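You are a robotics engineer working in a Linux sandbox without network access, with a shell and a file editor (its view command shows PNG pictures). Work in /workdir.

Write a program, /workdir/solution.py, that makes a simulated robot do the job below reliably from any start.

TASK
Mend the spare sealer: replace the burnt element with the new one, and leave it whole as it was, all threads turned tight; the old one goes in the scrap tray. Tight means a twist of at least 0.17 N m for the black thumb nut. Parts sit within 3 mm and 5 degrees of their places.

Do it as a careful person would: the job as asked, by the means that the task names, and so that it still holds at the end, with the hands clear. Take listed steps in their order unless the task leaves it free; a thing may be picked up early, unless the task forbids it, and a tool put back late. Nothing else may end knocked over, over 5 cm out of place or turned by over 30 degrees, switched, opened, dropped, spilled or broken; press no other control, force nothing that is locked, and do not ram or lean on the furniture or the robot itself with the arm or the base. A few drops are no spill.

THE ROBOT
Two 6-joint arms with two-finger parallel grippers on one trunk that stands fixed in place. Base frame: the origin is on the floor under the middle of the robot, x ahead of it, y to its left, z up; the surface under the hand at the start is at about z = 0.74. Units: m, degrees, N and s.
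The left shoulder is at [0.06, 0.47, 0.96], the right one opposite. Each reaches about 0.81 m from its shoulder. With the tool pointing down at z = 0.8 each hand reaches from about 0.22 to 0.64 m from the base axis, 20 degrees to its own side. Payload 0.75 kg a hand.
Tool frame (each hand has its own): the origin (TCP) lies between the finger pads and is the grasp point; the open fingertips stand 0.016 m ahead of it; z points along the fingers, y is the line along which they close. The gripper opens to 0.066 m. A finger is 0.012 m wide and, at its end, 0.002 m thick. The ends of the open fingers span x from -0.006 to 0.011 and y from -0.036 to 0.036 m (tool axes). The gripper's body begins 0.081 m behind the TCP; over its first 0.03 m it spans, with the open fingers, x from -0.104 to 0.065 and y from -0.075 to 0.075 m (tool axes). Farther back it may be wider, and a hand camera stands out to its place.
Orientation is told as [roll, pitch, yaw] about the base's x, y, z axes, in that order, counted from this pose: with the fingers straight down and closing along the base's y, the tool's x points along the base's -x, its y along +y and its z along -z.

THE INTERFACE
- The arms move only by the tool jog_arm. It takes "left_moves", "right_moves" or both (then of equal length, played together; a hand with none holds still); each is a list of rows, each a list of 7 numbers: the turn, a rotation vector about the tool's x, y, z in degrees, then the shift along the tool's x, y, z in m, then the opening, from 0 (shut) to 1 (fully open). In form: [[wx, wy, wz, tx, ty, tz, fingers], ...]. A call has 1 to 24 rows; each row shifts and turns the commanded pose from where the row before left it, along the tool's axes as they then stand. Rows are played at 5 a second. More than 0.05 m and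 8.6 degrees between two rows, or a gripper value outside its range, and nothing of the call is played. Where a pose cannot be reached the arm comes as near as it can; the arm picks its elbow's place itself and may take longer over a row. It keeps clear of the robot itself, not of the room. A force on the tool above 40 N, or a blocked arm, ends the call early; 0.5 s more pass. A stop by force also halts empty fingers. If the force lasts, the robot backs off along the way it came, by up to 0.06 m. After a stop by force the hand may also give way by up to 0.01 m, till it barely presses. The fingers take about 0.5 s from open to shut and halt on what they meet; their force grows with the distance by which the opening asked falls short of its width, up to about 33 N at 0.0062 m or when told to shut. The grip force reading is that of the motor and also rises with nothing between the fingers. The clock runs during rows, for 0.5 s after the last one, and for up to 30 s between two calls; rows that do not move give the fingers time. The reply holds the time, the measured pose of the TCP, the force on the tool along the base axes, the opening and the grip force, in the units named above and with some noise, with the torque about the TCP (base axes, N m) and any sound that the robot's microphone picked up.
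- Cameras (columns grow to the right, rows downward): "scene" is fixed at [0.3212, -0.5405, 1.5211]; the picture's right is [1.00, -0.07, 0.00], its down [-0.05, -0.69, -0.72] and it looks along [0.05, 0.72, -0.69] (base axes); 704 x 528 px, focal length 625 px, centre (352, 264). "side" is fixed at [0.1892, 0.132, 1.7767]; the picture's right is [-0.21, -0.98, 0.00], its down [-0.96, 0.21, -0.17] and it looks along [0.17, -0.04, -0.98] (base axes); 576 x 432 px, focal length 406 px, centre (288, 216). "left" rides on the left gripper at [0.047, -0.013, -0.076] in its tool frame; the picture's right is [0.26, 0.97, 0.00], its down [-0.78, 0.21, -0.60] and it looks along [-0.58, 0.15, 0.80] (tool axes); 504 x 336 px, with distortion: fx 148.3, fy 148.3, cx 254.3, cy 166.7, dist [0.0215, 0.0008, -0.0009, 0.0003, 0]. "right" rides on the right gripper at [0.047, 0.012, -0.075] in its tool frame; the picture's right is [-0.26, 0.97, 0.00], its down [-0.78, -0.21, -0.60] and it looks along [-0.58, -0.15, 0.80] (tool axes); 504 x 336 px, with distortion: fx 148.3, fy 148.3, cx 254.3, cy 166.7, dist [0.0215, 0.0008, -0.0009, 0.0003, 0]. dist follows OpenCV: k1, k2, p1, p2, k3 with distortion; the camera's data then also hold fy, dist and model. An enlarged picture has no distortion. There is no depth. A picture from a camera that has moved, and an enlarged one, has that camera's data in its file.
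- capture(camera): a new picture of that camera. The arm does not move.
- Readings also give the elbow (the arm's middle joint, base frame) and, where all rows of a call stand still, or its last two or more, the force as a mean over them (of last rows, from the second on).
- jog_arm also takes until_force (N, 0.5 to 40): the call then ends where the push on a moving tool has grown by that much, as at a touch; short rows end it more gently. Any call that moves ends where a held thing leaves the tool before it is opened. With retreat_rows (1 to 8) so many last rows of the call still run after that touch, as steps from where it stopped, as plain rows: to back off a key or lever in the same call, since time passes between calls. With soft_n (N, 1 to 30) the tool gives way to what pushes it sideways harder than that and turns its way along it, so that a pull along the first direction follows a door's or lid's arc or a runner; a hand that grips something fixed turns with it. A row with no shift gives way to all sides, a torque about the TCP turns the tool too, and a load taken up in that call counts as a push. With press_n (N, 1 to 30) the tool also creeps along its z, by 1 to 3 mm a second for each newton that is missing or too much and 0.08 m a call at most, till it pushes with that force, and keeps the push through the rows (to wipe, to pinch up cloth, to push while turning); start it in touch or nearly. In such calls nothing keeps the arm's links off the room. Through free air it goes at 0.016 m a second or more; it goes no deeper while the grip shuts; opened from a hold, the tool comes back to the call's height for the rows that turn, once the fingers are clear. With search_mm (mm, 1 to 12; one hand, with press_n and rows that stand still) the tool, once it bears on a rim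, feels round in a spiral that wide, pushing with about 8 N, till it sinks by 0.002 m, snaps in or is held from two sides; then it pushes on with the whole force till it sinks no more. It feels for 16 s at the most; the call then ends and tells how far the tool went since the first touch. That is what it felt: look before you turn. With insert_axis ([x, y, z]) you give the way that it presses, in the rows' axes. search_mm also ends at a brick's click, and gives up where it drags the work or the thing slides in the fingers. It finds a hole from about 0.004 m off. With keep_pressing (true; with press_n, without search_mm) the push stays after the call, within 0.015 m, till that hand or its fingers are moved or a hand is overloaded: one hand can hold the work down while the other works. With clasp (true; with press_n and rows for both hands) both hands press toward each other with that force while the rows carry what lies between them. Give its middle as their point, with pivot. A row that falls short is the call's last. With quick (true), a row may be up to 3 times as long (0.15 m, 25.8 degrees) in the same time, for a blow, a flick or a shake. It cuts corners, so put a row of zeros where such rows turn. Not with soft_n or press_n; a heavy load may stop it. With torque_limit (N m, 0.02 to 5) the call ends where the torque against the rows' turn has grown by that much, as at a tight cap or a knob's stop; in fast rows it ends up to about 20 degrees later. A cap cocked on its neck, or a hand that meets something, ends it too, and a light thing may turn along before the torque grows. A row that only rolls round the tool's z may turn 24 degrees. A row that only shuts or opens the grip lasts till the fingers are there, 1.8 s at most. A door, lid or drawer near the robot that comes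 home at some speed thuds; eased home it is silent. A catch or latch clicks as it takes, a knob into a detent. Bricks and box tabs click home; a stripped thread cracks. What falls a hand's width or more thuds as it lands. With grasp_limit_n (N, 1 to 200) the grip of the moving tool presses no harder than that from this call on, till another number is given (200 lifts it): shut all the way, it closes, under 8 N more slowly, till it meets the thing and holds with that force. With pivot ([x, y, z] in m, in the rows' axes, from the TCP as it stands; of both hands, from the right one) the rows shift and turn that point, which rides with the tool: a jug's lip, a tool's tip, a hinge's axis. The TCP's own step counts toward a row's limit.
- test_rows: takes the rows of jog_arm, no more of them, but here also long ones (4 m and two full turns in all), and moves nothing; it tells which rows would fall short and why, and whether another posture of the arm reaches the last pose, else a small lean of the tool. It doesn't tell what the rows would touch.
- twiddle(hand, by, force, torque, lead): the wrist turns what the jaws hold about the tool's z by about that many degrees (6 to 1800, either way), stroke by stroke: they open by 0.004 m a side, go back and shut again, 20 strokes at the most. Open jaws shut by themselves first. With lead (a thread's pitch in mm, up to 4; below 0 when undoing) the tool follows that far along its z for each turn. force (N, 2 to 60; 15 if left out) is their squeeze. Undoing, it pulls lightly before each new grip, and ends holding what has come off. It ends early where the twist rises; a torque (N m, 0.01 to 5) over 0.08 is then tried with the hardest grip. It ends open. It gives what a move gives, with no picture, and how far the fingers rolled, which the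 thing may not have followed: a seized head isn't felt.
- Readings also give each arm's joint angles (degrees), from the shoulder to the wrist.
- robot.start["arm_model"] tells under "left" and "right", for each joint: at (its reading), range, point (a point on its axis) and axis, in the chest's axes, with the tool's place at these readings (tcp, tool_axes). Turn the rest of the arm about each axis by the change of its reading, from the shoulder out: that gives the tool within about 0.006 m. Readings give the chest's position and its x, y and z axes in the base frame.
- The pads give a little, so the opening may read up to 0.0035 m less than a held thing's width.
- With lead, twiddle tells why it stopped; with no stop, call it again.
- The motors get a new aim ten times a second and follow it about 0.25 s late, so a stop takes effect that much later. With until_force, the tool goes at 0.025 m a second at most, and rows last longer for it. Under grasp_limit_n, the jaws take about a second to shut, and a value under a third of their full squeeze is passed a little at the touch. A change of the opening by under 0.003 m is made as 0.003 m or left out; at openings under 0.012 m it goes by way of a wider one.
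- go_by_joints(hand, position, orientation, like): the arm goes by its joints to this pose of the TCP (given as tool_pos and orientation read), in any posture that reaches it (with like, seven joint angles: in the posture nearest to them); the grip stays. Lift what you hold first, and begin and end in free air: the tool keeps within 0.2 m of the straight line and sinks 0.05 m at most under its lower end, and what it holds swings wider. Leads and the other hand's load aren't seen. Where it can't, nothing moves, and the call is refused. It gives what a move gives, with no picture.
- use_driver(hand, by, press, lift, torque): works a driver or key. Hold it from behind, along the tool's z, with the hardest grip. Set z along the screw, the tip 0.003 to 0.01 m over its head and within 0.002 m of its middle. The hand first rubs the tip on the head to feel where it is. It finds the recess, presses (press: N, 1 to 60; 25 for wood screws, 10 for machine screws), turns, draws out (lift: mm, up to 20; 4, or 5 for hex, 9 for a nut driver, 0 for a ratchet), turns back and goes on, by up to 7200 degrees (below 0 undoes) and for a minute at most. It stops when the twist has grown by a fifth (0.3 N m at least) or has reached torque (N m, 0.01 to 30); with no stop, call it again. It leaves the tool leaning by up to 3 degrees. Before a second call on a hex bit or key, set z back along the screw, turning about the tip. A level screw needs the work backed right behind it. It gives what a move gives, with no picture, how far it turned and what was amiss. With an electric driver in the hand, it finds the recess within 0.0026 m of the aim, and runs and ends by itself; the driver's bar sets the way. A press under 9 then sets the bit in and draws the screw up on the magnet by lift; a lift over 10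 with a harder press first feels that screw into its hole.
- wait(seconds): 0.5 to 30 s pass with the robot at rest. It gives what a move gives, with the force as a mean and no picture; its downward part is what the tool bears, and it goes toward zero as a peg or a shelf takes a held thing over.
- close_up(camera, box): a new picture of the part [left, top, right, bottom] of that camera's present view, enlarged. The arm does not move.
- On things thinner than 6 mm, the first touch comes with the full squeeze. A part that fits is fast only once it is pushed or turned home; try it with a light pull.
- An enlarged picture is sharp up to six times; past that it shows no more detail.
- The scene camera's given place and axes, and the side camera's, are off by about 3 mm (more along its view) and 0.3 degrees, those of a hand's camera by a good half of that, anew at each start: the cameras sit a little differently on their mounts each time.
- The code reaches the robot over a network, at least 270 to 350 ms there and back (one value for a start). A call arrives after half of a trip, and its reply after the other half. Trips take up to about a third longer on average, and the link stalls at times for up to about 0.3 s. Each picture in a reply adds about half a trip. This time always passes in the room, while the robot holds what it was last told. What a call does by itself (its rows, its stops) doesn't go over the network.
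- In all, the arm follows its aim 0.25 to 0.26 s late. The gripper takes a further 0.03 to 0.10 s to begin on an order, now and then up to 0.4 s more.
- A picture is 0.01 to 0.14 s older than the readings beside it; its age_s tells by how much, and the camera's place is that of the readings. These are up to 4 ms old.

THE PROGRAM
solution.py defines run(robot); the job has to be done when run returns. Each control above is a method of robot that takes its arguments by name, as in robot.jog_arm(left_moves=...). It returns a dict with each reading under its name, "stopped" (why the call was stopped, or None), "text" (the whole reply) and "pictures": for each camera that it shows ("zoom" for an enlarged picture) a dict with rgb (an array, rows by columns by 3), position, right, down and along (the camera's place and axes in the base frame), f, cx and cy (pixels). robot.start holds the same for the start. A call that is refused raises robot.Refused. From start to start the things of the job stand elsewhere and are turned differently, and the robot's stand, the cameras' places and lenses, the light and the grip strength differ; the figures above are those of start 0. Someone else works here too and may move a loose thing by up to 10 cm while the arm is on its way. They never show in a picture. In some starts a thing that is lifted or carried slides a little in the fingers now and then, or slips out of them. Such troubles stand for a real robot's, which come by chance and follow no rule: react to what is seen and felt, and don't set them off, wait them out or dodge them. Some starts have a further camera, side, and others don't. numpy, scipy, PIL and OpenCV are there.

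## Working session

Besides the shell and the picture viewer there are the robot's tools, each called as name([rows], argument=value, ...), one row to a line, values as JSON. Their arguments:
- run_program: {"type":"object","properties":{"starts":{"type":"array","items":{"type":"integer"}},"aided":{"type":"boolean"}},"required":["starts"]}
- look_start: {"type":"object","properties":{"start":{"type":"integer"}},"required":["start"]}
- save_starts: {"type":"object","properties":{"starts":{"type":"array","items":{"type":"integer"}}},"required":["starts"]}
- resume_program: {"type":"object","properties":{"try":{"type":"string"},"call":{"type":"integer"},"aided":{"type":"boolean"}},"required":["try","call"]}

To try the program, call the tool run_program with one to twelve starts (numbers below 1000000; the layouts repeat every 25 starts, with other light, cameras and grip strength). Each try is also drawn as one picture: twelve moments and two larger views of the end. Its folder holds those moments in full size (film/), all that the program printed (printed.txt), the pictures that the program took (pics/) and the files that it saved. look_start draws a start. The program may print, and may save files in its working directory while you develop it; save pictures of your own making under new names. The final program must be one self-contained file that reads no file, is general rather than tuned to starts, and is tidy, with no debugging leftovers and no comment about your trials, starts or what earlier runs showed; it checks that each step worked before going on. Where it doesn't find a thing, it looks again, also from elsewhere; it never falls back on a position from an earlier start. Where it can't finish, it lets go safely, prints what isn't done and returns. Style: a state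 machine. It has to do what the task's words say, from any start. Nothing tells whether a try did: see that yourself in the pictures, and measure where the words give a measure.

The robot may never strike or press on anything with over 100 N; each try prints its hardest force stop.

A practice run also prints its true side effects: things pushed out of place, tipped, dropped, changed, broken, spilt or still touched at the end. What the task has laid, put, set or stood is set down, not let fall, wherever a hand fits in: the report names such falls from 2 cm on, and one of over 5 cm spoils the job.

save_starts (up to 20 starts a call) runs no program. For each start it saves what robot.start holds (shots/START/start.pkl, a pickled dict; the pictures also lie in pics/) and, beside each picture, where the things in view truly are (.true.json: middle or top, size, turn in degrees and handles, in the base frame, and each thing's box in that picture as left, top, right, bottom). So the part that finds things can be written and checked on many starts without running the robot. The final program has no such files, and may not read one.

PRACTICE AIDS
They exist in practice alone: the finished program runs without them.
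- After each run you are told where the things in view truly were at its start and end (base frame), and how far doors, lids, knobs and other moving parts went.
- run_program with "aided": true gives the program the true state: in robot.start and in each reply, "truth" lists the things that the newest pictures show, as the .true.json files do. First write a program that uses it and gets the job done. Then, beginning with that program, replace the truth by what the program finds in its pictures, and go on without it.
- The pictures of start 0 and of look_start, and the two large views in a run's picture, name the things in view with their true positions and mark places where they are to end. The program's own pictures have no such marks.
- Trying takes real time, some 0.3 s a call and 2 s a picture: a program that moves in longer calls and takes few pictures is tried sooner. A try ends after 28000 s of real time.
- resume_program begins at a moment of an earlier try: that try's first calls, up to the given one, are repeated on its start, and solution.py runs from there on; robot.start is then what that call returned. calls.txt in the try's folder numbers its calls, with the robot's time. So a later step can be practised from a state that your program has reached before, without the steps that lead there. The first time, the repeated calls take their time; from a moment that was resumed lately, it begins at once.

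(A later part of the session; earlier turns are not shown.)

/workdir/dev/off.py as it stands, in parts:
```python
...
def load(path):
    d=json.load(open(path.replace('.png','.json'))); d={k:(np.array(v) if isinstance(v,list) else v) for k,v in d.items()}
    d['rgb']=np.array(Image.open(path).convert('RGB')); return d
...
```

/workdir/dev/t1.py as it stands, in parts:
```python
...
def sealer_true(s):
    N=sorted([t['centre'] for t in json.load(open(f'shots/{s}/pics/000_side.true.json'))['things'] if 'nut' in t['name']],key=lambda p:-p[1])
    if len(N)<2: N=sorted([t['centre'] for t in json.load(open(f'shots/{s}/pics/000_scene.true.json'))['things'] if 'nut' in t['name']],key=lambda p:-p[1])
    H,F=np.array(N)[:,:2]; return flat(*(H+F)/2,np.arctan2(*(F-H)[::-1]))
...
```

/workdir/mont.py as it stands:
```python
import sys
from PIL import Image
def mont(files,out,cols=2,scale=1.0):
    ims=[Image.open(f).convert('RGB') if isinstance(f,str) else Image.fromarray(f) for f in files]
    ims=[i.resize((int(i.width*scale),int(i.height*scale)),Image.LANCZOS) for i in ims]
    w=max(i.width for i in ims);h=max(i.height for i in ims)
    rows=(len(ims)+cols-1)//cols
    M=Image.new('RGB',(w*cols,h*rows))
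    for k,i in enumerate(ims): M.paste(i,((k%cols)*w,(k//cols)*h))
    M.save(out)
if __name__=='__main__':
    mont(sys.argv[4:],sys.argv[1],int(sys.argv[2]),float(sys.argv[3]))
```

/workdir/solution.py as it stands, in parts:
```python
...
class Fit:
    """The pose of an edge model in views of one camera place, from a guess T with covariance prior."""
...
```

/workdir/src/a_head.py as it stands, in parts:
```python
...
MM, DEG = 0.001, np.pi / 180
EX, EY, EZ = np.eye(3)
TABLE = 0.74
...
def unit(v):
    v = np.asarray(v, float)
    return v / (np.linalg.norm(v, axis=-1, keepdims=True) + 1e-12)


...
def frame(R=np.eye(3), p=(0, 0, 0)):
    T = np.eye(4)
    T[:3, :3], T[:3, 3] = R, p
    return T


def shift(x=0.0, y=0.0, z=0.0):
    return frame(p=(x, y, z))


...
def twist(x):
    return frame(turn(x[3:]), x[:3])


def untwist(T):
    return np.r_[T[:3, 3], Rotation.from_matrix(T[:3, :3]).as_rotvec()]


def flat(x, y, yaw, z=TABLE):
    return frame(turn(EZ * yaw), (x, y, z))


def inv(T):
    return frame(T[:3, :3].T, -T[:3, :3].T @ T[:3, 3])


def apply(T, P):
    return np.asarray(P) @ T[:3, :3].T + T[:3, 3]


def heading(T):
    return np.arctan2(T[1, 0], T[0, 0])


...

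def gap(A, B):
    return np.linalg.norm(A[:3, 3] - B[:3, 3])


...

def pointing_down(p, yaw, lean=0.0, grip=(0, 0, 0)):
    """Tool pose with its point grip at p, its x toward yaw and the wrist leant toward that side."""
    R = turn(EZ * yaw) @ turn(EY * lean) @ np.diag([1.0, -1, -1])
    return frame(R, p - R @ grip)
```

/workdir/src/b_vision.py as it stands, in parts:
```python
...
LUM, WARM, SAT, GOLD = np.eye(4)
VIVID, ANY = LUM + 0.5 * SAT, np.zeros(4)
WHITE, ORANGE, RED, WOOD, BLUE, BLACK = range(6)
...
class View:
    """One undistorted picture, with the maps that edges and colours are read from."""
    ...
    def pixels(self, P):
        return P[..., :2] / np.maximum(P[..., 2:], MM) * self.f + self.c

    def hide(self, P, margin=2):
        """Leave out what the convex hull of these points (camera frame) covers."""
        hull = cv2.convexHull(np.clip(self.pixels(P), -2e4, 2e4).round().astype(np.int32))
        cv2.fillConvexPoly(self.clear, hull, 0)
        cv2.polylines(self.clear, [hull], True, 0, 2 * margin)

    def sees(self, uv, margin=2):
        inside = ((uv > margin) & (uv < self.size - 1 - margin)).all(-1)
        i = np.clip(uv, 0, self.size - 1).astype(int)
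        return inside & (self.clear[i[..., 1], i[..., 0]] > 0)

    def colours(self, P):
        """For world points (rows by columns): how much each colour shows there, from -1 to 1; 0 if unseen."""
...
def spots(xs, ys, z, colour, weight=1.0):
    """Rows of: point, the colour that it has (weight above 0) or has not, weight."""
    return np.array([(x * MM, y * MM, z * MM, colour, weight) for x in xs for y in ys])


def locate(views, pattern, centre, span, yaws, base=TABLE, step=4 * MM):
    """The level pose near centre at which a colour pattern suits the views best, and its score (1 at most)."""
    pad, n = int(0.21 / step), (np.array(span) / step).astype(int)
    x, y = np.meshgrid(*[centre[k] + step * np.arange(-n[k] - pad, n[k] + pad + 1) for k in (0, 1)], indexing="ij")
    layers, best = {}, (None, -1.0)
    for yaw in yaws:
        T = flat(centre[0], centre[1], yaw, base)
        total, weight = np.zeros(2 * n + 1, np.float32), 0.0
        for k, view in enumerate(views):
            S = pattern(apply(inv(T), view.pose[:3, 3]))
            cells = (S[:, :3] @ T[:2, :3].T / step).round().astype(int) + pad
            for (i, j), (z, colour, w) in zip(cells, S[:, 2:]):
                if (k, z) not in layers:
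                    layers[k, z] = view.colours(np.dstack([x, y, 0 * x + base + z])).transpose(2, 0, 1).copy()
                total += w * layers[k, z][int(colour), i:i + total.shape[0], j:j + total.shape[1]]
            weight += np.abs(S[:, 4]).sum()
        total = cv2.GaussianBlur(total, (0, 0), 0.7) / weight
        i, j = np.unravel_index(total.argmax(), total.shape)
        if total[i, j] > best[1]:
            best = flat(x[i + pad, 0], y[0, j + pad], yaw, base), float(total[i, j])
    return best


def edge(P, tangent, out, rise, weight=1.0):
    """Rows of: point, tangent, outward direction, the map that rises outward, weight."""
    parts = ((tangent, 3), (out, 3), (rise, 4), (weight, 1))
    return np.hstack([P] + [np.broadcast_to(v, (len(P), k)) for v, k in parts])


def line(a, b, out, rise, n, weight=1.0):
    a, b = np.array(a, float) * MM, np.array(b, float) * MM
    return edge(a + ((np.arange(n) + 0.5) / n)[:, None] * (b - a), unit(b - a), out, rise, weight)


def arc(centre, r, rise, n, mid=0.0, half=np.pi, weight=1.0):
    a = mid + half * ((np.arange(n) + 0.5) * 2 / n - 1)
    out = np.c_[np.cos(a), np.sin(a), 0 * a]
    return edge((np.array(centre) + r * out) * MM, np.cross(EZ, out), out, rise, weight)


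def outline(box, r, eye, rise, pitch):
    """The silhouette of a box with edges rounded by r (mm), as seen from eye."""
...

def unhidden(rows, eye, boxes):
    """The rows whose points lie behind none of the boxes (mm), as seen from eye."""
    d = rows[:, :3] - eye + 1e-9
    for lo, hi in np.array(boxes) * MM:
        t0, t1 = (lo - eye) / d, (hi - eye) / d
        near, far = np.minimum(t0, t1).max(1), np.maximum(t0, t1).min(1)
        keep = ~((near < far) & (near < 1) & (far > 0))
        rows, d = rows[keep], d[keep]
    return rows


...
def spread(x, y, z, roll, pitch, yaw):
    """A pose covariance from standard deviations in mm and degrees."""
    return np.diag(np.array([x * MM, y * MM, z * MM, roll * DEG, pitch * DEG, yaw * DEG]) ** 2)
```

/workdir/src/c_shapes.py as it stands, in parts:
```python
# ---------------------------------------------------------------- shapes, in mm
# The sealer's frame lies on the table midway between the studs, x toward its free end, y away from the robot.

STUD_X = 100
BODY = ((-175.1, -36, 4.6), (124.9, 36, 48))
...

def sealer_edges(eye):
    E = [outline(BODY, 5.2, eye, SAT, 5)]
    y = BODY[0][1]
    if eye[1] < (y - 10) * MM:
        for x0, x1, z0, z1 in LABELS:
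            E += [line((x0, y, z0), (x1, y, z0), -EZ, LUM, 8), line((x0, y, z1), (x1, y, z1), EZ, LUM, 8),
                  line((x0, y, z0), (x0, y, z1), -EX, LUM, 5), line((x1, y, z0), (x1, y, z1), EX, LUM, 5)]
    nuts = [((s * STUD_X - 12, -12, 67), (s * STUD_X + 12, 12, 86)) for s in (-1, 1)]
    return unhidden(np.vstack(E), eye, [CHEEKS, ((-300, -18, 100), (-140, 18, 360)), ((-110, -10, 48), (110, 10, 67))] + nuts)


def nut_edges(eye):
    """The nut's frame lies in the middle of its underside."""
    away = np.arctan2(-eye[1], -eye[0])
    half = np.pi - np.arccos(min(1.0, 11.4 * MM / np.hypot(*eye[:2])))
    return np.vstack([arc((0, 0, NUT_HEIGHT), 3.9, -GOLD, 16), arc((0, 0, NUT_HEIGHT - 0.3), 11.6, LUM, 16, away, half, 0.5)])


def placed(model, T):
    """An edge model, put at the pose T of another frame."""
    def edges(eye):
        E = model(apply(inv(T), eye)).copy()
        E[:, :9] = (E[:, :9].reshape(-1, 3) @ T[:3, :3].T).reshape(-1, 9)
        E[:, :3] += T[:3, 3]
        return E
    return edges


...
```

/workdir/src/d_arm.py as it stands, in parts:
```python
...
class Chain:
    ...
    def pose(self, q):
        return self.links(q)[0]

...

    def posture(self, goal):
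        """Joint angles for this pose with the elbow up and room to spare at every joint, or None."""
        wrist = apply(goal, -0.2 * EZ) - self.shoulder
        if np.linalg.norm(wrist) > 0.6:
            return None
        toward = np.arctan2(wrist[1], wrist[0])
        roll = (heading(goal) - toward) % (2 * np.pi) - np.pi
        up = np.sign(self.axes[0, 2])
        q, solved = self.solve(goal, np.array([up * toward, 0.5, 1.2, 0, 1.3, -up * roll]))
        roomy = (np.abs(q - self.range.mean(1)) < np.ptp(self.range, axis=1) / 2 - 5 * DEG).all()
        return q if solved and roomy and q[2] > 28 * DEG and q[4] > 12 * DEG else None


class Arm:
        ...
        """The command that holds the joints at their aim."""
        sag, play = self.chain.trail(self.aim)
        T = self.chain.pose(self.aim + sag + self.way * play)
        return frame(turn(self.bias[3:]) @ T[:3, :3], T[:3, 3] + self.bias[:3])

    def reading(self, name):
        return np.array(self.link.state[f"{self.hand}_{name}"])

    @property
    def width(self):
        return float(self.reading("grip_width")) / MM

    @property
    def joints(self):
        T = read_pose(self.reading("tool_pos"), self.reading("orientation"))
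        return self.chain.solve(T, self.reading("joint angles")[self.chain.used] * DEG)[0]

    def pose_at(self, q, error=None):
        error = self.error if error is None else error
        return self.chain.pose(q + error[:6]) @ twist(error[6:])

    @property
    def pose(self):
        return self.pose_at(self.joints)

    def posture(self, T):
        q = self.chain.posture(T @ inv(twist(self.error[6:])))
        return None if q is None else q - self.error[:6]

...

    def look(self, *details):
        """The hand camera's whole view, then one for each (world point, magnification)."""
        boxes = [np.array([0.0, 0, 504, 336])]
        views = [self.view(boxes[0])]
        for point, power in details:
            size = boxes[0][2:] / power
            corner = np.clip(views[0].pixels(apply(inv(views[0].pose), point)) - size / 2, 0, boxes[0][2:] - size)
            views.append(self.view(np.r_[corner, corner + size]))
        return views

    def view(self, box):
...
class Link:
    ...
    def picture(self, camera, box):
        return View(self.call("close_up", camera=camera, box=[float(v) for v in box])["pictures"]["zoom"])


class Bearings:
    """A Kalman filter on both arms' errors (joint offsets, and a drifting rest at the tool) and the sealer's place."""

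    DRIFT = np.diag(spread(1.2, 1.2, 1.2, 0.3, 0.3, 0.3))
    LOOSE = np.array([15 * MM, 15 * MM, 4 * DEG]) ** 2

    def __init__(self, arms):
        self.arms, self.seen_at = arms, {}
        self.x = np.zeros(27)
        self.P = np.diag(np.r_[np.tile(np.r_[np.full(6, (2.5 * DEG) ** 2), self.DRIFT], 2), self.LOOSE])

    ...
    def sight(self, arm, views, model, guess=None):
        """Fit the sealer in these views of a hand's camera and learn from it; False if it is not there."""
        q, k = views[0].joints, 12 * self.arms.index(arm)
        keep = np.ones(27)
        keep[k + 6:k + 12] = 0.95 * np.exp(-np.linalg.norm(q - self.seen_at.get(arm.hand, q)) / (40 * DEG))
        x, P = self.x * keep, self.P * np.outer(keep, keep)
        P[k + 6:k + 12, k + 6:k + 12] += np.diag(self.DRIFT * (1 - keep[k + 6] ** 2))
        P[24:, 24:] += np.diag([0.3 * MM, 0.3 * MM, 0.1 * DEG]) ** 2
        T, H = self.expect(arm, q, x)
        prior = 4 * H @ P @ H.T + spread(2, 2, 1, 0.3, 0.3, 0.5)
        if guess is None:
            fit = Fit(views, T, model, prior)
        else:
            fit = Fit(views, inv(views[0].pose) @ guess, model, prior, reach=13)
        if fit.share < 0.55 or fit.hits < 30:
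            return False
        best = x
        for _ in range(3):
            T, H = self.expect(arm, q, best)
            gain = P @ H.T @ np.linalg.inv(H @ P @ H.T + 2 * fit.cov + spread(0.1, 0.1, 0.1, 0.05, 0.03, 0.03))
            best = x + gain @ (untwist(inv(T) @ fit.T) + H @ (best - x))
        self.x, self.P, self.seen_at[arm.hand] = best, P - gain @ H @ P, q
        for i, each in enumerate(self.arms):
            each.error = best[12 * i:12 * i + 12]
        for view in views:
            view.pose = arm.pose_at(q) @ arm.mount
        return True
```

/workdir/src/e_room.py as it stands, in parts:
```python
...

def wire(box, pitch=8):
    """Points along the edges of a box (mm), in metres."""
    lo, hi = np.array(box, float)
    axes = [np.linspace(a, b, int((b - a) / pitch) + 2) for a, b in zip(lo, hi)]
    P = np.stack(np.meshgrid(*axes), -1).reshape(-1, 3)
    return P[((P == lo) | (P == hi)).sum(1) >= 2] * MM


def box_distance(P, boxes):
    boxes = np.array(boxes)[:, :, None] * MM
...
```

View /tmp/a.png

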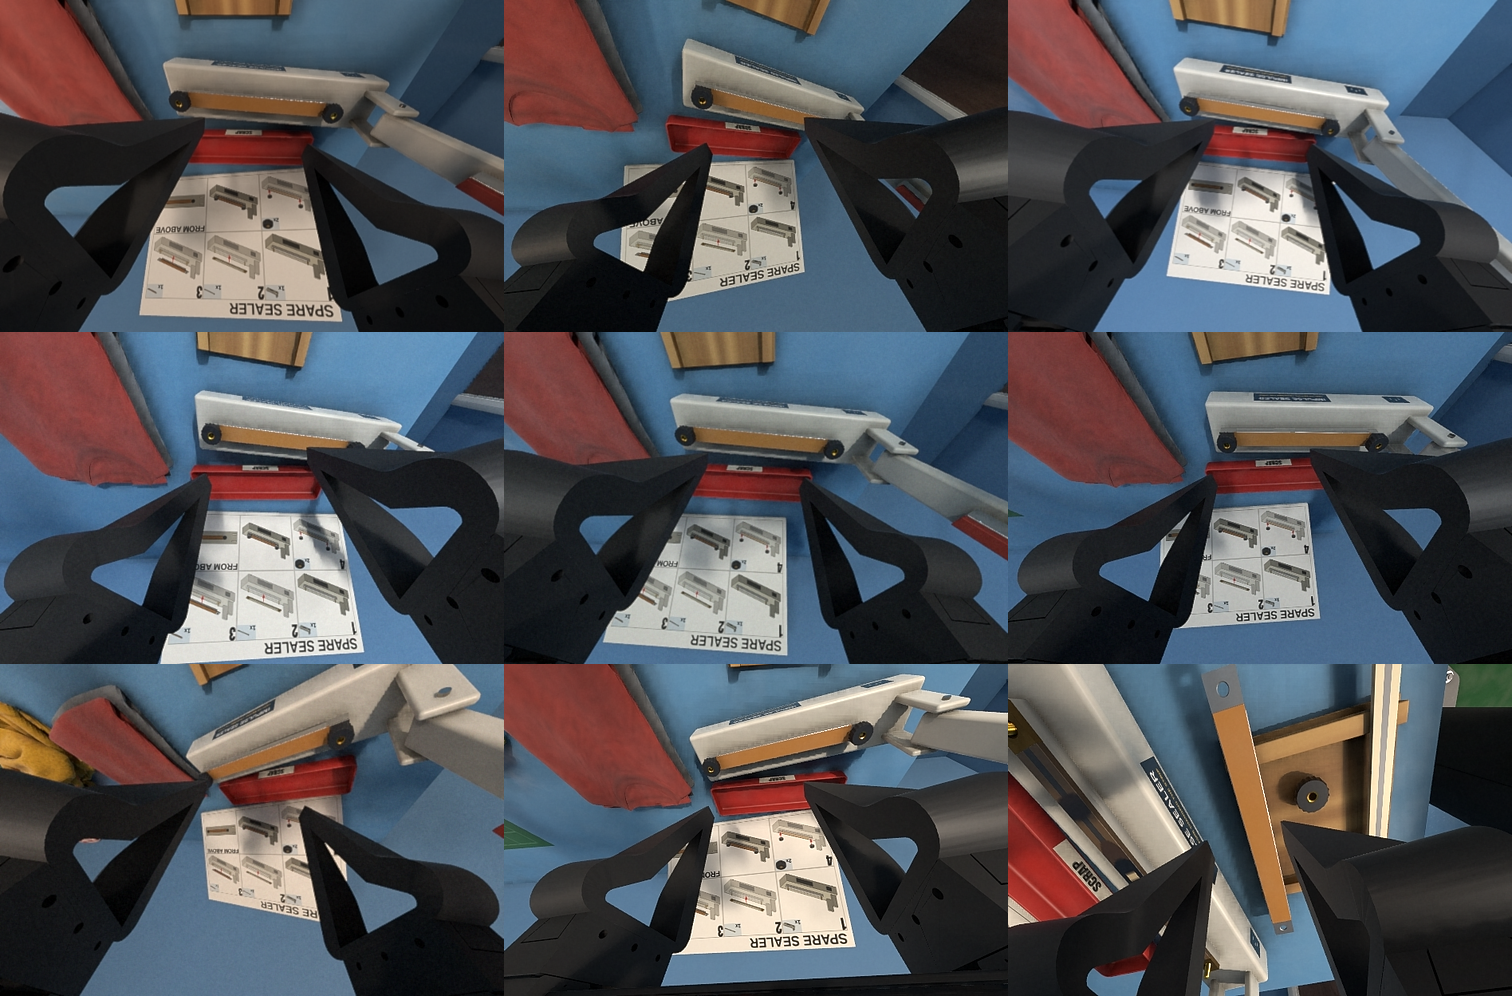

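```bash
cd /workdir; python - <<'E'
s=open('src/b_vision.py').read()
a=s.index("def locate("); b=s.index("def edge(")
s=s[:a]+'''def locate(views, pattern, centre, span, yaws, base=TABLE, step=4 * MM, count=1):
    """The level poses near centre at which a colour pattern suits the views best, as (score up to 1, pose)."""
    pad, n = int(0.21 / step), (np.array(span) / step).astype(int)
    x, y = np.meshgrid(*[centre[k] + step * np.arange(-n[k] - pad, n[k] + pad + 1) for k in (0, 1)], indexing="ij")
    layers, scores = {}, []
    for yaw in yaws:
        T = flat(centre[0], centre[1], yaw, base)
        total, weight = np.zeros(2 * n + 1, np.float32), 0.0
        for k, view in enumerate(views):
            S = pattern(apply(inv(T), view.pose[:3, 3]))
            cells = (S[:, :3] @ T[:2, :3].T / step).round().astype(int) + pad
            for (i, j), (z, colour, w) in zip(cells, S[:, 2:]):
                if (k, z) not in layers:
                    layers[k, z] = view.colours(np.dstack([x, y, 0 * x + base + z])).transpose(2, 0, 1).copy()
                total += w * layers[k, z][int(colour), i:i + total.shape[0], j:j + total.shape[1]]
            weight += np.abs(S[:, 4]).sum()
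        scores.append(cv2.GaussianBlur(total, (0, 0), 0.7) / weight)
    scores, found, apart = np.array(scores), [], int(12 * MM / step)
    for _ in range(count):
        k, i, j = np.unravel_index(scores.argmax(), scores.shape)
        found.append((float(scores[k, i, j]), flat(x[i + pad, 0], y[0, j + pad], yaws[k], base)))
        scores[:, max(0, i - apart):i + apart + 1, max(0, j - apart):j + apart + 1] = -1
    return found


'''+s[b:]
s=s.replace('''def unhidden(rows, eye, boxes):
    """The rows whose points lie behind none of the boxes (mm), as seen from eye."""''','''def unhidden(rows, eye, boxes, depth=1.0):
    """The rows whose sight lines from eye, followed to depth times their length, meet none of the boxes (mm)."""''')
s=s.replace("(near < far) & (near < 1) & (far > 0)","(near < far) & (near < depth) & (far > 0)")
s=s.replace('''def locate(views''','''def surround(box, colour, eye, margin, weight):
    """Spots round a box (mm) that lack its colour as seen from eye; weight is that of all together."""
    lo, hi = np.array(box, float)
    out = np.array([margin, margin, 0])
    xs, ys = [np.linspace(lo[k] - margin, hi[k] + margin, int((hi[k] - lo[k]) / 20) + 3) for k in (0, 1)]
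    S = np.vstack([spots(*pair, z, colour) for z in (lo[2], hi[2]) for pair in ((xs[1:-1], ys[[0, -1]]), (xs[[0, -1]], ys[1:-1]))])
    S = unhidden(S, eye, [(lo - out / 2, hi + out / 2)], np.inf)
    S[:, 4] = -weight / len(S)
    return S


def locate(views''')
open('src/b_vision.py','w').write(s)

s=open('src/c_shapes.py').read()
a=s.index("STUD_X = 100"); b=s.index("def sealer_edges")
s=s[:a]+'''STUD_X, STUD_TOP = 100, 78
BODY = ((-175.1, -36, 4.6), (124.9, 36, 48))
CHEEKS = ((-176, -26, 48), (-142, 26, 113))
LABELS = ((-35.2, 64.6, 12.8, 38.8), (-146, -115.8, 13.8, 35.7))
NUT = ((-12, -12, 0), (12, 12, 14))
COVER = ((-109, -10, 0), (109, 10, 9))
ELEMENT = ((-109, -7, 0), (109, 7, 5))
REST = ((-70, -60, 0), (70, 60, 16))
TRAY = ((-135, -37.5, 0), (135, 37.5, 26))
NUT_SEAT, COVER_SEAT, ELEMENT_SEAT = 66.5, 57.5, 60
OPENING = 66


def sealer_pattern(eye):
    top = np.vstack([spots(range(-130, 121, 25), (-29, 29), 47, WHITE), spots((119,), (-24, 24), 47, WHITE, 3)])
    end = unhidden(np.vstack([spots((137,), (-24, -8, 8, 24), z, WHITE, -1.5) for z in (0, 47)]), eye, [BODY], np.inf)
    return np.vstack([unhidden(top, eye, [((-112, -10, 48), (112, 10, 67))]), end, surround(BODY, WHITE, eye, 12, 24)])


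def whole_sealer_pattern(eye):
    return np.vstack([sealer_pattern(eye), spots(range(-75, 76, 25), (-5, 5), 66.5, ORANGE),
                      spots((-107, -93, 93, 107), (-4, 4), 81, BLACK)])


def rest_pattern(eye):
    return np.vstack([spots((-45, -15, 15, 45), (-20, 0, 20, 52), 5, WOOD), spots((-65, 65), (-55, -20, 0, 20, 55), 16, WOOD),
                      surround(REST, WOOD, eye, 9, 26)])


def tray_pattern(eye):
    return np.vstack([spots(np.linspace(-127, 127, 9), (-30, 0, 30), 26, RED), surround(TRAY, RED, eye, 9, 27)])


def strip_pattern(box, colour, ends):
    def pattern(eye):
        top = box[1][2]
        return np.vstack([spots(np.linspace(-84, 84, 9), (-4, 4), top, colour), spots((-97, 97), (-4, 4), top, colour, ends),
                          surround(box, colour, eye, 7, 20)])
    return pattern


def nut_pattern(eye):
    return np.vstack([spots((-6, 6), (-6, 6), 14, BLACK), spots((-8, 8), (0,), 14, BLACK), spots((0,), (-8, 8), 14, BLACK),
                      surround(NUT, BLACK, eye, 6, 8)])


'''+s[b:]
a=s.index("def nut_edges"); b=s.index("def placed")
s=s[:a]+'''def stud_edges(eye):
    """The stud's frame lies on the table under it."""
    side = np.cross(EZ, unit(eye * (1, 1, 0)))
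    E = [line(s * 2.52 * side + 68 * EZ, s * 2.52 * side + 75.5 * EZ, s * side, ANY, 6) for s in (-1, 1)]
    return np.vstack(E + [arc((0, 0, STUD_TOP), 1.6, ANY, 4, np.arctan2(-eye[1], -eye[0]), 0.9)])


def nut_edges(eye):
    away = np.arctan2(-eye[1], -eye[0])
    half = np.pi - np.arccos(min(1.0, 11.4 * MM / np.hypot(*eye[:2])))
    return np.vstack([arc((0, 0, 14), 3.9, -GOLD, 16), arc((0, 0, 13.7), 11.6, ANY, 16, away, half, 0.5)])


def strip_edges(z, half, lines, joint):
    """The top face of a strip: lines along its middle part, and the metal plates at its ends."""
    E = [line((-85, s * y, z), (85, s * y, z), s * EY, rise, 34) for y, rise in lines for s in (-1, 1)]
    for e in (-1, 1):
        E += [line((e * x, -half, z), (e * x, half, z), e * EX, rise, 8) for x, rise in ((90.9, joint), (109.1, ANY))]
        E += [line((e * 91, s * half, z), (e * 109, s * half, z), s * EY, ANY, 6) for s in (-1, 1)]
    return np.vstack(E)


def cover_edges(eye):
    return strip_edges(9, 9.85, [(9.62, -WARM)], -WARM)


def element_edges(eye):
    return strip_edges(5, 7, [(6.9, ANY), (2, WARM + LUM)], GOLD)


def rest_edges(eye):
    boxes = [((-70, -60, 0), (70, 60, 5)), ((-70, -60, 0), (-60, 60, 16)), ((60, -60, 0), (70, 60, 16))]
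    E = np.vstack([outline(box, 0.3, eye, -WARM, 6) for box in boxes])
    return unhidden(E, eye, np.array(boxes) + [[0.7], [-0.7]], np.inf)


def tray_edges(eye):
    return outline(TRAY, 4, eye, -WARM, 8)


'''+s[b:]
s=s.replace("# The sealer's frame lies on the table midway between the studs, x toward its free end, y away from the robot.","# The sealer's frame lies on the table midway between the studs, x toward its free end, y away from the robot.\n# Every other thing has its frame in the middle of its underside, x along its length.")
open('src/c_shapes.py','w').write(s)
E
cat > /tmp/l.py <<'E'
exec(open('dev/t1.py').read())
np.set_printoptions(precision=1,suppress=True,linewidth=200)
def tp(s,name,dz):
    for c in('side','scene'):
        for t in json.load(open(f'shots/{s}/pics/000_{c}.true.json'))['things']:
            if t['name']==name and 'centre' in t: return flat(*t['centre'][:2],t['yaw']*DEG,TABLE+dz*MM)
for s in range(12):
    st=pickle.load(open(f'shots/{s}/start.pkl','rb')); S=sealer_true(s); row=f'{s:2d}'
    for name,pat,dz,span,dy in(('S',whole_sealer_pattern,0,(.22,.35),3),('S',sealer_pattern,0,(.22,.35),3),('strip rest',rest_pattern,0,(.2,.25),3),('scrap tray',tray_pattern,0,(.2,.25),2),('new element',strip_pattern(ELEMENT,WHITE,-1),16,(.13,.13),2)):
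        T=S if name=='S' else tp(s,name,dz); row+=' |'
        for c in('scene','side'):
            f=locate([View(st['pictures'][c])],pat,T[:2,3]+(.02,.03),span,heading(S)+np.arange(-30,31,dy)*DEG,TABLE+dz*MM,count=2); d=untwist(inv(T)@f[0][1])
            row+=f' {f[0][0]:.2f} {d[0]/MM:4.0f}{d[1]/MM:4.0f}{d[5]/DEG:3.0f};'
    print(row)
E
time python /tmp/l.py
```

```text
 0 | 0.82   10   1  0; 0.65    2   0  0; | 0.90   38  -2  0; 0.73    6   0  0; | 0.79   18   0 -1; 0.89    2  -4 -1; | 0.97   14  -4  0; 0.93    2  -4  0; | 0.73   10   4  0; 0.63    2   0  0;
 1 | 0.74   -9  -5  0; 0.74   -1  -4  0; | 0.94  -13  -6  0; 0.86   -1  -8  0; | 0.93   -5  -9  0; 0.89   -5  -9  0; | 0.93   -6  -8 -2; 0.90   -6  -8 -2; | 0.74   -9  -5  0; 0.77   -1  -4  0;
 2 | 0.87    6   8  0; 0.67    2  -0  0; | 0.97    6   8  0; 0.78    2   4  3; | 0.88   16   3 -1; 0.90    6  -2 -1; | 0.97   11   6 -1; 0.94    6  -1 -1; | 0.55   34   5  0; 0.69  -15   1  0;
 3 | 0.74  -24  12  0; 0.72   -2   1  0; | 0.87  -24  12  0; 0.90   -2   1  0; | 0.96  -14   3 -1; 0.76    6  -1  2; | 0.91  -16  12  2; 0.71    2  -0 -0; | 0.76  -17   8  1; 0.59  -18   4  1;
 4 | 0.70    1  -8  0; 0.73   -2   0  0; | 0.96    1  -4  0; 0.84   -2   0  0; | 0.90    2 -12 -0; 0.91   -2   0 -0; | 0.89    2  -8  1; 0.93   -2   0  1; | 0.67   22 -12  1; 0.66   14  -0  1;
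 5 | 0.76   10   0  0; 0.80    2   4  0; | 0.94   -6  -4  0; 0.92    2   4 -3; | 0.95   10  -5 -1; 0.76    2   4  2; | 0.92    6  -0 -1; 0.94    2   4  1; | 0.70    2  -0 -1; 0.52  -58   6 -1;
 6 | 0.72    2   0  3; 0.76   -3   3  0; | 0.93   -2  -0  0; 0.89   -3   3  0; | 0.57    3  -4  1; 0.88    2   0  1; | 0.92    3  -4  1; 0.82   -3   4  1; | 0.63   12 152 -4; 0.64  -19   5 -0;
 7 | 0.74   -2   0  0; 0.78    2  -0  0; | 0.93   -2   0  0; 0.90    6  -0  0; | 0.89   -2  -0  3; 0.92    2   0  3; | 0.92    2   0 -0; 0.87    2   0  2; | 0.63  -10  -4  1; 0.65   22   1  1;
 8 | 0.78   -3  -4  0; 0.68   -2   0  0; | 0.87    1  -4  0; 0.81   -2   0  0; | 0.90    5  -5 -0; 0.89   -3  -4 -0; | 0.86    1  -4  1; 0.94   -3  -3  1; | 0.73   -3  -4  1; 0.68   14  -2 -1;
 9 | 0.59   -1   4 -3; 0.74   -3  -4  0; | 0.94   -0   8  0; 0.91   -3  -4  0; | 0.85   -6   2 -1; 0.79    0  -4  2; | 0.86   -6   1 -1; 0.88   -3  -3 -1; | 0.76   11   0  0; 0.72  -23   0  0;
10 | 0.79   -5   5  0; 0.77    1  -4  0; | 0.83   -1   4  0; 0.93   -0  -8  0; | 0.34   -0  44-14; 0.90    2  -4  1; | 0.86   -1   4 -1; 0.94    1  -4 -1; | 0.28   14   8 -5; 0.66  -18  -3  1;
11 | 0.76   -2   4  0; 0.77   -2  -0  0; | 0.90   -2   4  0; 0.94   -2  -0  0; | 0.58   -5  -9  6; 0.78   -5  -5  3; | 0.78   -2  -0 -1; 0.94   -2  -4 -1; | 0.74   -2  -0  0; 0.63   14   2  0;
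real	0m14.162s
user	0m12.605s
sys	0m1.732s
```

```bash
cd /workdir; cp -r src /tmp/src_ctx3; python - <<'E'
s=open('src/c_shapes.py').read()
a=s.index("def sealer_pattern"); b=s.index("def rest_pattern")
s=s[:a]+'''def body_pattern(eye):
    top = np.vstack([spots(range(-130, 121, 25), (-29, 29), 47, WHITE), spots((119,), (-24, 24), 47, WHITE, 3)])
    end = unhidden(np.vstack([spots((137,), (-24, -8, 8, 24), z, WHITE, -1.5) for z in (0, 47)]), eye, [BODY], np.inf)
    return np.vstack([unhidden(top, eye, [((-112, -10, 48), (112, 10, 67))]), end, surround(BODY, WHITE, eye, 12, 24)])


'''+s[b:]
s=s.replace("def sealer_edges(eye):","def body_edges(eye):")
s=s.replace('''    nuts = [((s * STUD_X - 12, -12, 67), (s * STUD_X + 12, 12, 86)) for s in (-1, 1)]
    return unhidden(np.vstack(E), eye, [CHEEKS, ((-300, -18, 100), (-140, 18, 360)), ((-110, -10, 48), (110, 10, 67))] + nuts)
''','''    return unhidden(np.vstack(E), eye, [((-110, -10, 48), (110, 10, 67))])
''')
s=s.replace('''def strip_pattern(box, colour, ends):
    def pattern(eye):
        top = box[1][2]
        return np.vstack([spots(np.linspace(-84, 84, 9), (-4, 4), top, colour), spots((-97, 97), (-4, 4), top, colour, ends),
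                          surround(box, colour, eye, 7, 20)])
    return pattern
''','''def strip_pattern(box, colour, plates):
    """plates: whether the metal ends show the strip's colour (1) or not (-1)."""
    def pattern(eye):
        top = box[1][2]
        return np.vstack([spots(range(-60, 61, 20), (-4, 4), top, colour), spots((-85, 85), (-4, 4), top, colour, 2),
                          spots((-96, 96), (-4, 4), top, colour, 2 * plates), surround(box, colour, eye, 7, 24)])
    return pattern
''')
s=s.replace("LABELS = (","PRESS_ARM = ((-300, -18, 100), (-140, 18, 360))\nLABELS = (")
s=s.replace('''    boxes = [((-70, -60, 0), (70, 60, 5)), ((-70, -60, 0), (-60, 60, 16)), ((60, -60, 0), (70, 60, 16))]
    E = np.vstack([outline(box, 0.3, eye, -WARM, 6) for box in boxes])
    return unhidden(E, eye, np.array(boxes) + [[0.7], [-0.7]], np.inf)''','''    boxes = (((-70, -60, 0), (70, 60, 5)),) + RAILS
    E = np.vstack([outline(box, 0.3, eye, -WARM, 6) for box in boxes])
    return unhidden(E, eye, np.array(boxes) + [[0.7], [-0.7]], np.inf)''')
s=s.replace("TRAY = (","RAILS = (((-70, -60, 0), (-60, 60, 16)), ((60, -60, 0), (70, 60, 16)))\nTRAY = (")
open('src/c_shapes.py','w').write(s)

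s=open('src/d_arm.py').read()
s=s.replace('''    def posture(self, goal):
        """Joint angles for this pose with the elbow up and room to spare at every joint, or None."""''','''    def posture(self, goal, spare):
        """Joint angles for this pose with the elbow up and so many degrees to spare at every joint, or None."""''')
s=s.replace('''np.ptp(self.range, axis=1) / 2 - 5 * DEG).all()
        return q if solved and roomy and q[2] > 28 * DEG and q[4] > 12 * DEG else None''','''np.ptp(self.range, axis=1) / 2 - spare * DEG).all()
        return q if solved and roomy and q[2] > (18 + 2 * spare) * DEG and q[4] > (7 + spare) * DEG else None''')
s=s.replace('''    def posture(self, T):
        q = self.chain.posture(T @ inv(twist(self.error[6:])))''','''    def posture(self, T, spare=1):
        q = self.chain.posture(T @ inv(twist(self.error[6:])), spare)''')
s=s.replace('''    def look(self, *details):
        """The hand camera's whole view, then one for each (world point, magnification)."""
        boxes = [np.array([0.0, 0, 504, 336])]
        views = [self.view(boxes[0])]
        for point, power in details:
            size = boxes[0][2:] / power
            corner = np.clip(views[0].pixels(apply(inv(views[0].pose), point)) - size / 2, 0, boxes[0][2:] - size)
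            views.append(self.view(np.r_[corner, corner + size]))
        return views
''','''    def look(self, points=()):
        """The hand camera's whole view, then a close-up of each of these points that it shows."""
        whole = np.array([504.0, 336])
        views = [self.view(np.r_[0, 0, whole])]
        for point in points:
            P = apply(inv(views[0].pose), point)
            centre, size = views[0].pixels(P), whole / np.clip(32 * P[2], 1.5, 6)
            if views[0].sees(centre + np.array([(0, 0), (-6, 0), (6, 0), (0, -6), (0, 6)])).any():
                corner = np.clip(centre - size / 2, 0, whole - size)
                views.append(self.view(np.r_[corner, corner + size]))
        return views
''')
s=s.replace('''    def __init__(self, arms):
        self.arms, self.seen_at = arms, {}''','''    def __init__(self, arms, sealer):
        self.arms, self.sealer, self.seen_at = arms, sealer, {}''')
s=s.replace('''    @property
    def sealer(self):
        return flat(*self.x[24:])

    def move_sealer(self, T):
        self.x[24:] = T[0, 3], T[1, 3], heading(T)
''','''    def doubt(self, mm, degrees):
        """The sealer may have shifted by about this much."""
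        self.P[24:, 24:] += np.diag([mm * MM, mm * MM, degrees * DEG]) ** 2

    def move_sealer(self, T):
        self.x[24:] = T[0, 3], T[1, 3], heading(T)
        self.sealer.local = flat(*self.x[24:])
''')
s=s.replace('''        q, k = views[0].joints, 12 * self.arms.index(arm)
        keep''','''        self.doubt(0.3, 0.1)
        q, k = views[0].joints, 12 * self.arms.index(arm)
        keep''')
s=s.replace('''        P[24:, 24:] += np.diag([0.3 * MM, 0.3 * MM, 0.1 * DEG]) ** 2
''','')
s=s.replace('''        for i, each in enumerate(self.arms):
            each.error''','''        self.sealer.local = flat(*best[24:])
        for i, each in enumerate(self.arms):
            each.error''')
a=s.index("class Bearings:")
bear=s[a:]; s=s[:a].rstrip()+"\n"
open('src/d_arm.py','w').write(s)
open('/tmp/bear.py','w').write(bear)
E
git -C /workdir status >/dev/null 2>&1 || (cd /workdir && git init -q . 2>/dev/null && printf 'runs\nshots\npics\nstart0\n*.pkl\n' > .gitignore; git add -A >/dev/null 2>&1; git commit -qm ctx4 2>&1 | tail -1); which git
mv src/e_room.py src/f_room.py
{ printf '\n\n# ---------------------------------------------------------------- what is where\n\n'; cat /tmp/bear.py; } > src/e_scene.py
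cat >> src/e_scene.py <<'E'


class Thing:
    """How a thing looks and where it is believed to be: local is its pose on its holder (a hand, the sealer or none)."""

    def __init__(self, name, box, edges, pattern, marks=(), seat=None):
        self.name, self.box, self.edges, self.pattern, self.seat = name, np.array(box, float), edges, pattern, seat
        self.marks = np.reshape(marks, (-1, 3)) * MM
        self.is_nut = box is NUT
        self.holder, self.local = None, seat

    @property
    def pose(self):
        return self.local if self.holder is None else self.holder.pose @ self.local

    def put(self, T, holder=None):
        self.holder, self.local = holder, T if holder is None else inv(holder.pose) @ T


class Scene:
    """The things of the job, kept up to date from the cameras."""

    LYING = spread(5, 5, 3, 1, 1.5, 3)
    HELD = spread(3, 2, 2, 1.5, 3, 1.5)

    def __init__(self, link, arms):
        def strip(name, box, edges, colour, plates, seat):
            holes = [(end * STUD_X, 0, box[1][2]) for end in (-1, 1)]
            return Thing(name, box, edges, strip_pattern(box, colour, plates), holes, shift(z=seat * MM))

        self.link = link
        self.sealer = Thing("sealer", BODY, self.sealer_edges, self.sealer_pattern)
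        self.rest = Thing("strip rest", REST, rest_edges, rest_pattern)
        self.tray = Thing("scrap tray", TRAY, tray_edges, tray_pattern)
        self.cover = strip("cover", COVER, cover_edges, ORANGE, -1, COVER_SEAT)
        self.burnt = strip("burnt element", ELEMENT, element_edges, WOOD, 1, ELEMENT_SEAT)
        self.new = strip("new element", ELEMENT, element_edges, WHITE, -1, ELEMENT_SEAT)
        self.nuts = [Thing(name, NUT, nut_edges, nut_pattern, (0, 0, 14), shift(x * MM, 0, NUT_SEAT * MM))
                     for name, x in (("front nut", STUD_X), ("rear nut", -STUD_X))]
        self.parts = [self.cover, self.burnt, self.new, *self.nuts]
        for part in (self.cover, self.burnt, *self.nuts):
            part.holder = self.sealer
        self.bearings = Bearings(arms, self.sealer)

    def mounted(self, part):
        return part.holder is self.sealer

    def sealer_pattern(self, eye):
        S = [body_pattern(eye)] + [spots(nut.seat[0, 3] / MM + np.array([-7, 7]), (-4, 4), 81, BLACK) for nut in self.nuts if self.mounted(nut)]
        return np.vstack(S + [spots(range(-75, 76, 25), (-5, 5), 66.5, ORANGE)] * self.mounted(self.cover))

    def sealer_edges(self, eye, without=None):
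        """The body with whatever shows on top of it at present."""
        top = [strip for strip in (self.cover, self.burnt, self.new) if self.mounted(strip)][:1]
        E = np.vstack([body_edges(eye)] + [placed(strip.edges, strip.local)(eye) for strip in top if strip is not without])
        for nut in self.nuts:
            x = nut.seat[0, 3]
            if not self.mounted(nut):
                E = np.vstack([E, placed(stud_edges, shift(x))(eye)])
                continue
            T = shift(x, 0, nut.local[2, 3])
            E = np.vstack([unhidden(E, eye, [nut.box + T[:3, 3] / MM])] + [placed(nut_edges, T)(eye)] * (nut is not without))
        return unhidden(E, eye, [CHEEKS, PRESS_ARM])

    def fit(self, thing, views, T, prior):
        """The thing's pose near T if these views show it there, else None."""
        if thing.is_nut:
            prior = prior * np.diag([1, 1, 1, 1, 1, 1e-4])
        best = None
        for x, y in [(0, 0), (0, 1), (0, -1), (1, 0), (-1, 0), (1, 1), (1, -1), (-1, 1), (-1, -1)]:
            guess = T @ shift(x * (5 if thing.is_nut else 9) * MM, y * 5 * MM)
            fit = Fit(views, inv(views[0].pose) @ guess, thing.edges, prior)
            if best is None or fit.hits > best.hits:
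                best = fit
            sharp = (np.diag(best.cov)[:2] < 0.3 * np.diag(prior)[:2]).all()
            if sharp and best.share > 0.85:
                break
        return views[0].pose @ best.T if sharp and best.share > 0.55 and best.hits > 12 else None

    def watch(self, arm, thing, points=None):
        """Look from where the hand is, and learn the places of its load, the sealer and the thing; False if that is not there."""
        load = arm.load
        if points is None:
            points = [P for each in (thing, load) if each for P in apply(each.pose, each.marks)]
        views = arm.look(points)
        if load:
            T = self.fit(load, views, load.pose, self.HELD)
            self.load_seen = T is not None
            if self.load_seen:
                load.put(T, arm)
            for view in views:
                view.hide(apply(inv(view.pose) @ load.pose, wire(load.box, 999)))
        sighted = self.bearings.sight(arm, views, lambda eye: self.sealer_edges(eye, thing))
        if thing is self.sealer or (self.mounted(thing) and not sighted):
            return sighted
        T = self.fit(thing, views, thing.pose, self.LYING)
        if T is not None:
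            thing.put(flat(*T[:2, 3], heading(thing.pose), T[2, 3]) if thing.is_nut else unrolled(T), thing.holder)
        return T is not None

    def fixed_views(self):
        return [self.link.picture(camera, (0, 0) + size) for camera, size in self.link.fixed.items()]

    def candidates(self, thing, views, span, turns):
        """Poses within span (m) and turns (degrees) of the believed one that have the thing's colours, the best first."""
        T = thing.pose
        yaws = heading(T) + np.arange(-turns, turns + 1, 2) * DEG * (not thing.is_nut)
        step = (4 if thing.seat is None else 3) * MM
        found = [each for view in views for each in locate([view], thing.pattern, T[:2, 3], (span, span), np.unique(yaws), T[2, 3], step, 3)]
        return [T for score, T in sorted(found, key=lambda each: -each[0]) if score > 0.25]

    def search(self, arm, thing):
        """Seek a thing in the hand camera's whole view; True if it was found."""
        views = arm.look()
        for T in self.candidates(thing, views, 0.13, 24):
            if thing is self.sealer:
                self.bearings.move_sealer(T)
                if self.bearings.sight(arm, views, thing.edges, T):
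                    return True
                continue
            before = thing.holder, thing.local
            thing.put(T)
            if self.watch(arm, thing):
                return True
            thing.holder, thing.local = before
        return False
E
python - <<'E'
s=open('/workdir/src/a_head.py').read()
s=s.replace('''def gap(A, B):''','''def unrolled(T):
    """The same pose with its y axis level."""
    y = unit(np.cross(EZ, T[:3, 0]))
    return frame(np.c_[T[:3, 0], y, np.cross(T[:3, 0], y)], T[:3, 3])


def gap(A, B):''')
s=s.replace('''def pointing_down''','''def wire(box, pitch=8):
    """Points along the edges of a box (mm), in metres."""
    lo, hi = np.array(box, float)
    axes = [np.linspace(a, b, int((b - a) / pitch) + 2) for a, b in zip(lo, hi)]
    P = np.stack(np.meshgrid(*axes), -1).reshape(-1, 3)
    return P[((P == lo) | (P == hi)).sum(1) >= 2] * MM


def pointing_down''')
open('/workdir/src/a_head.py','w').write(s)
E
```

```text
bash: line 300: git: command not foundwhich: no git in (/usr/local/sbin:/usr/local/bin:/usr/sbin:/usr/bin:/sbin:/bin)
```

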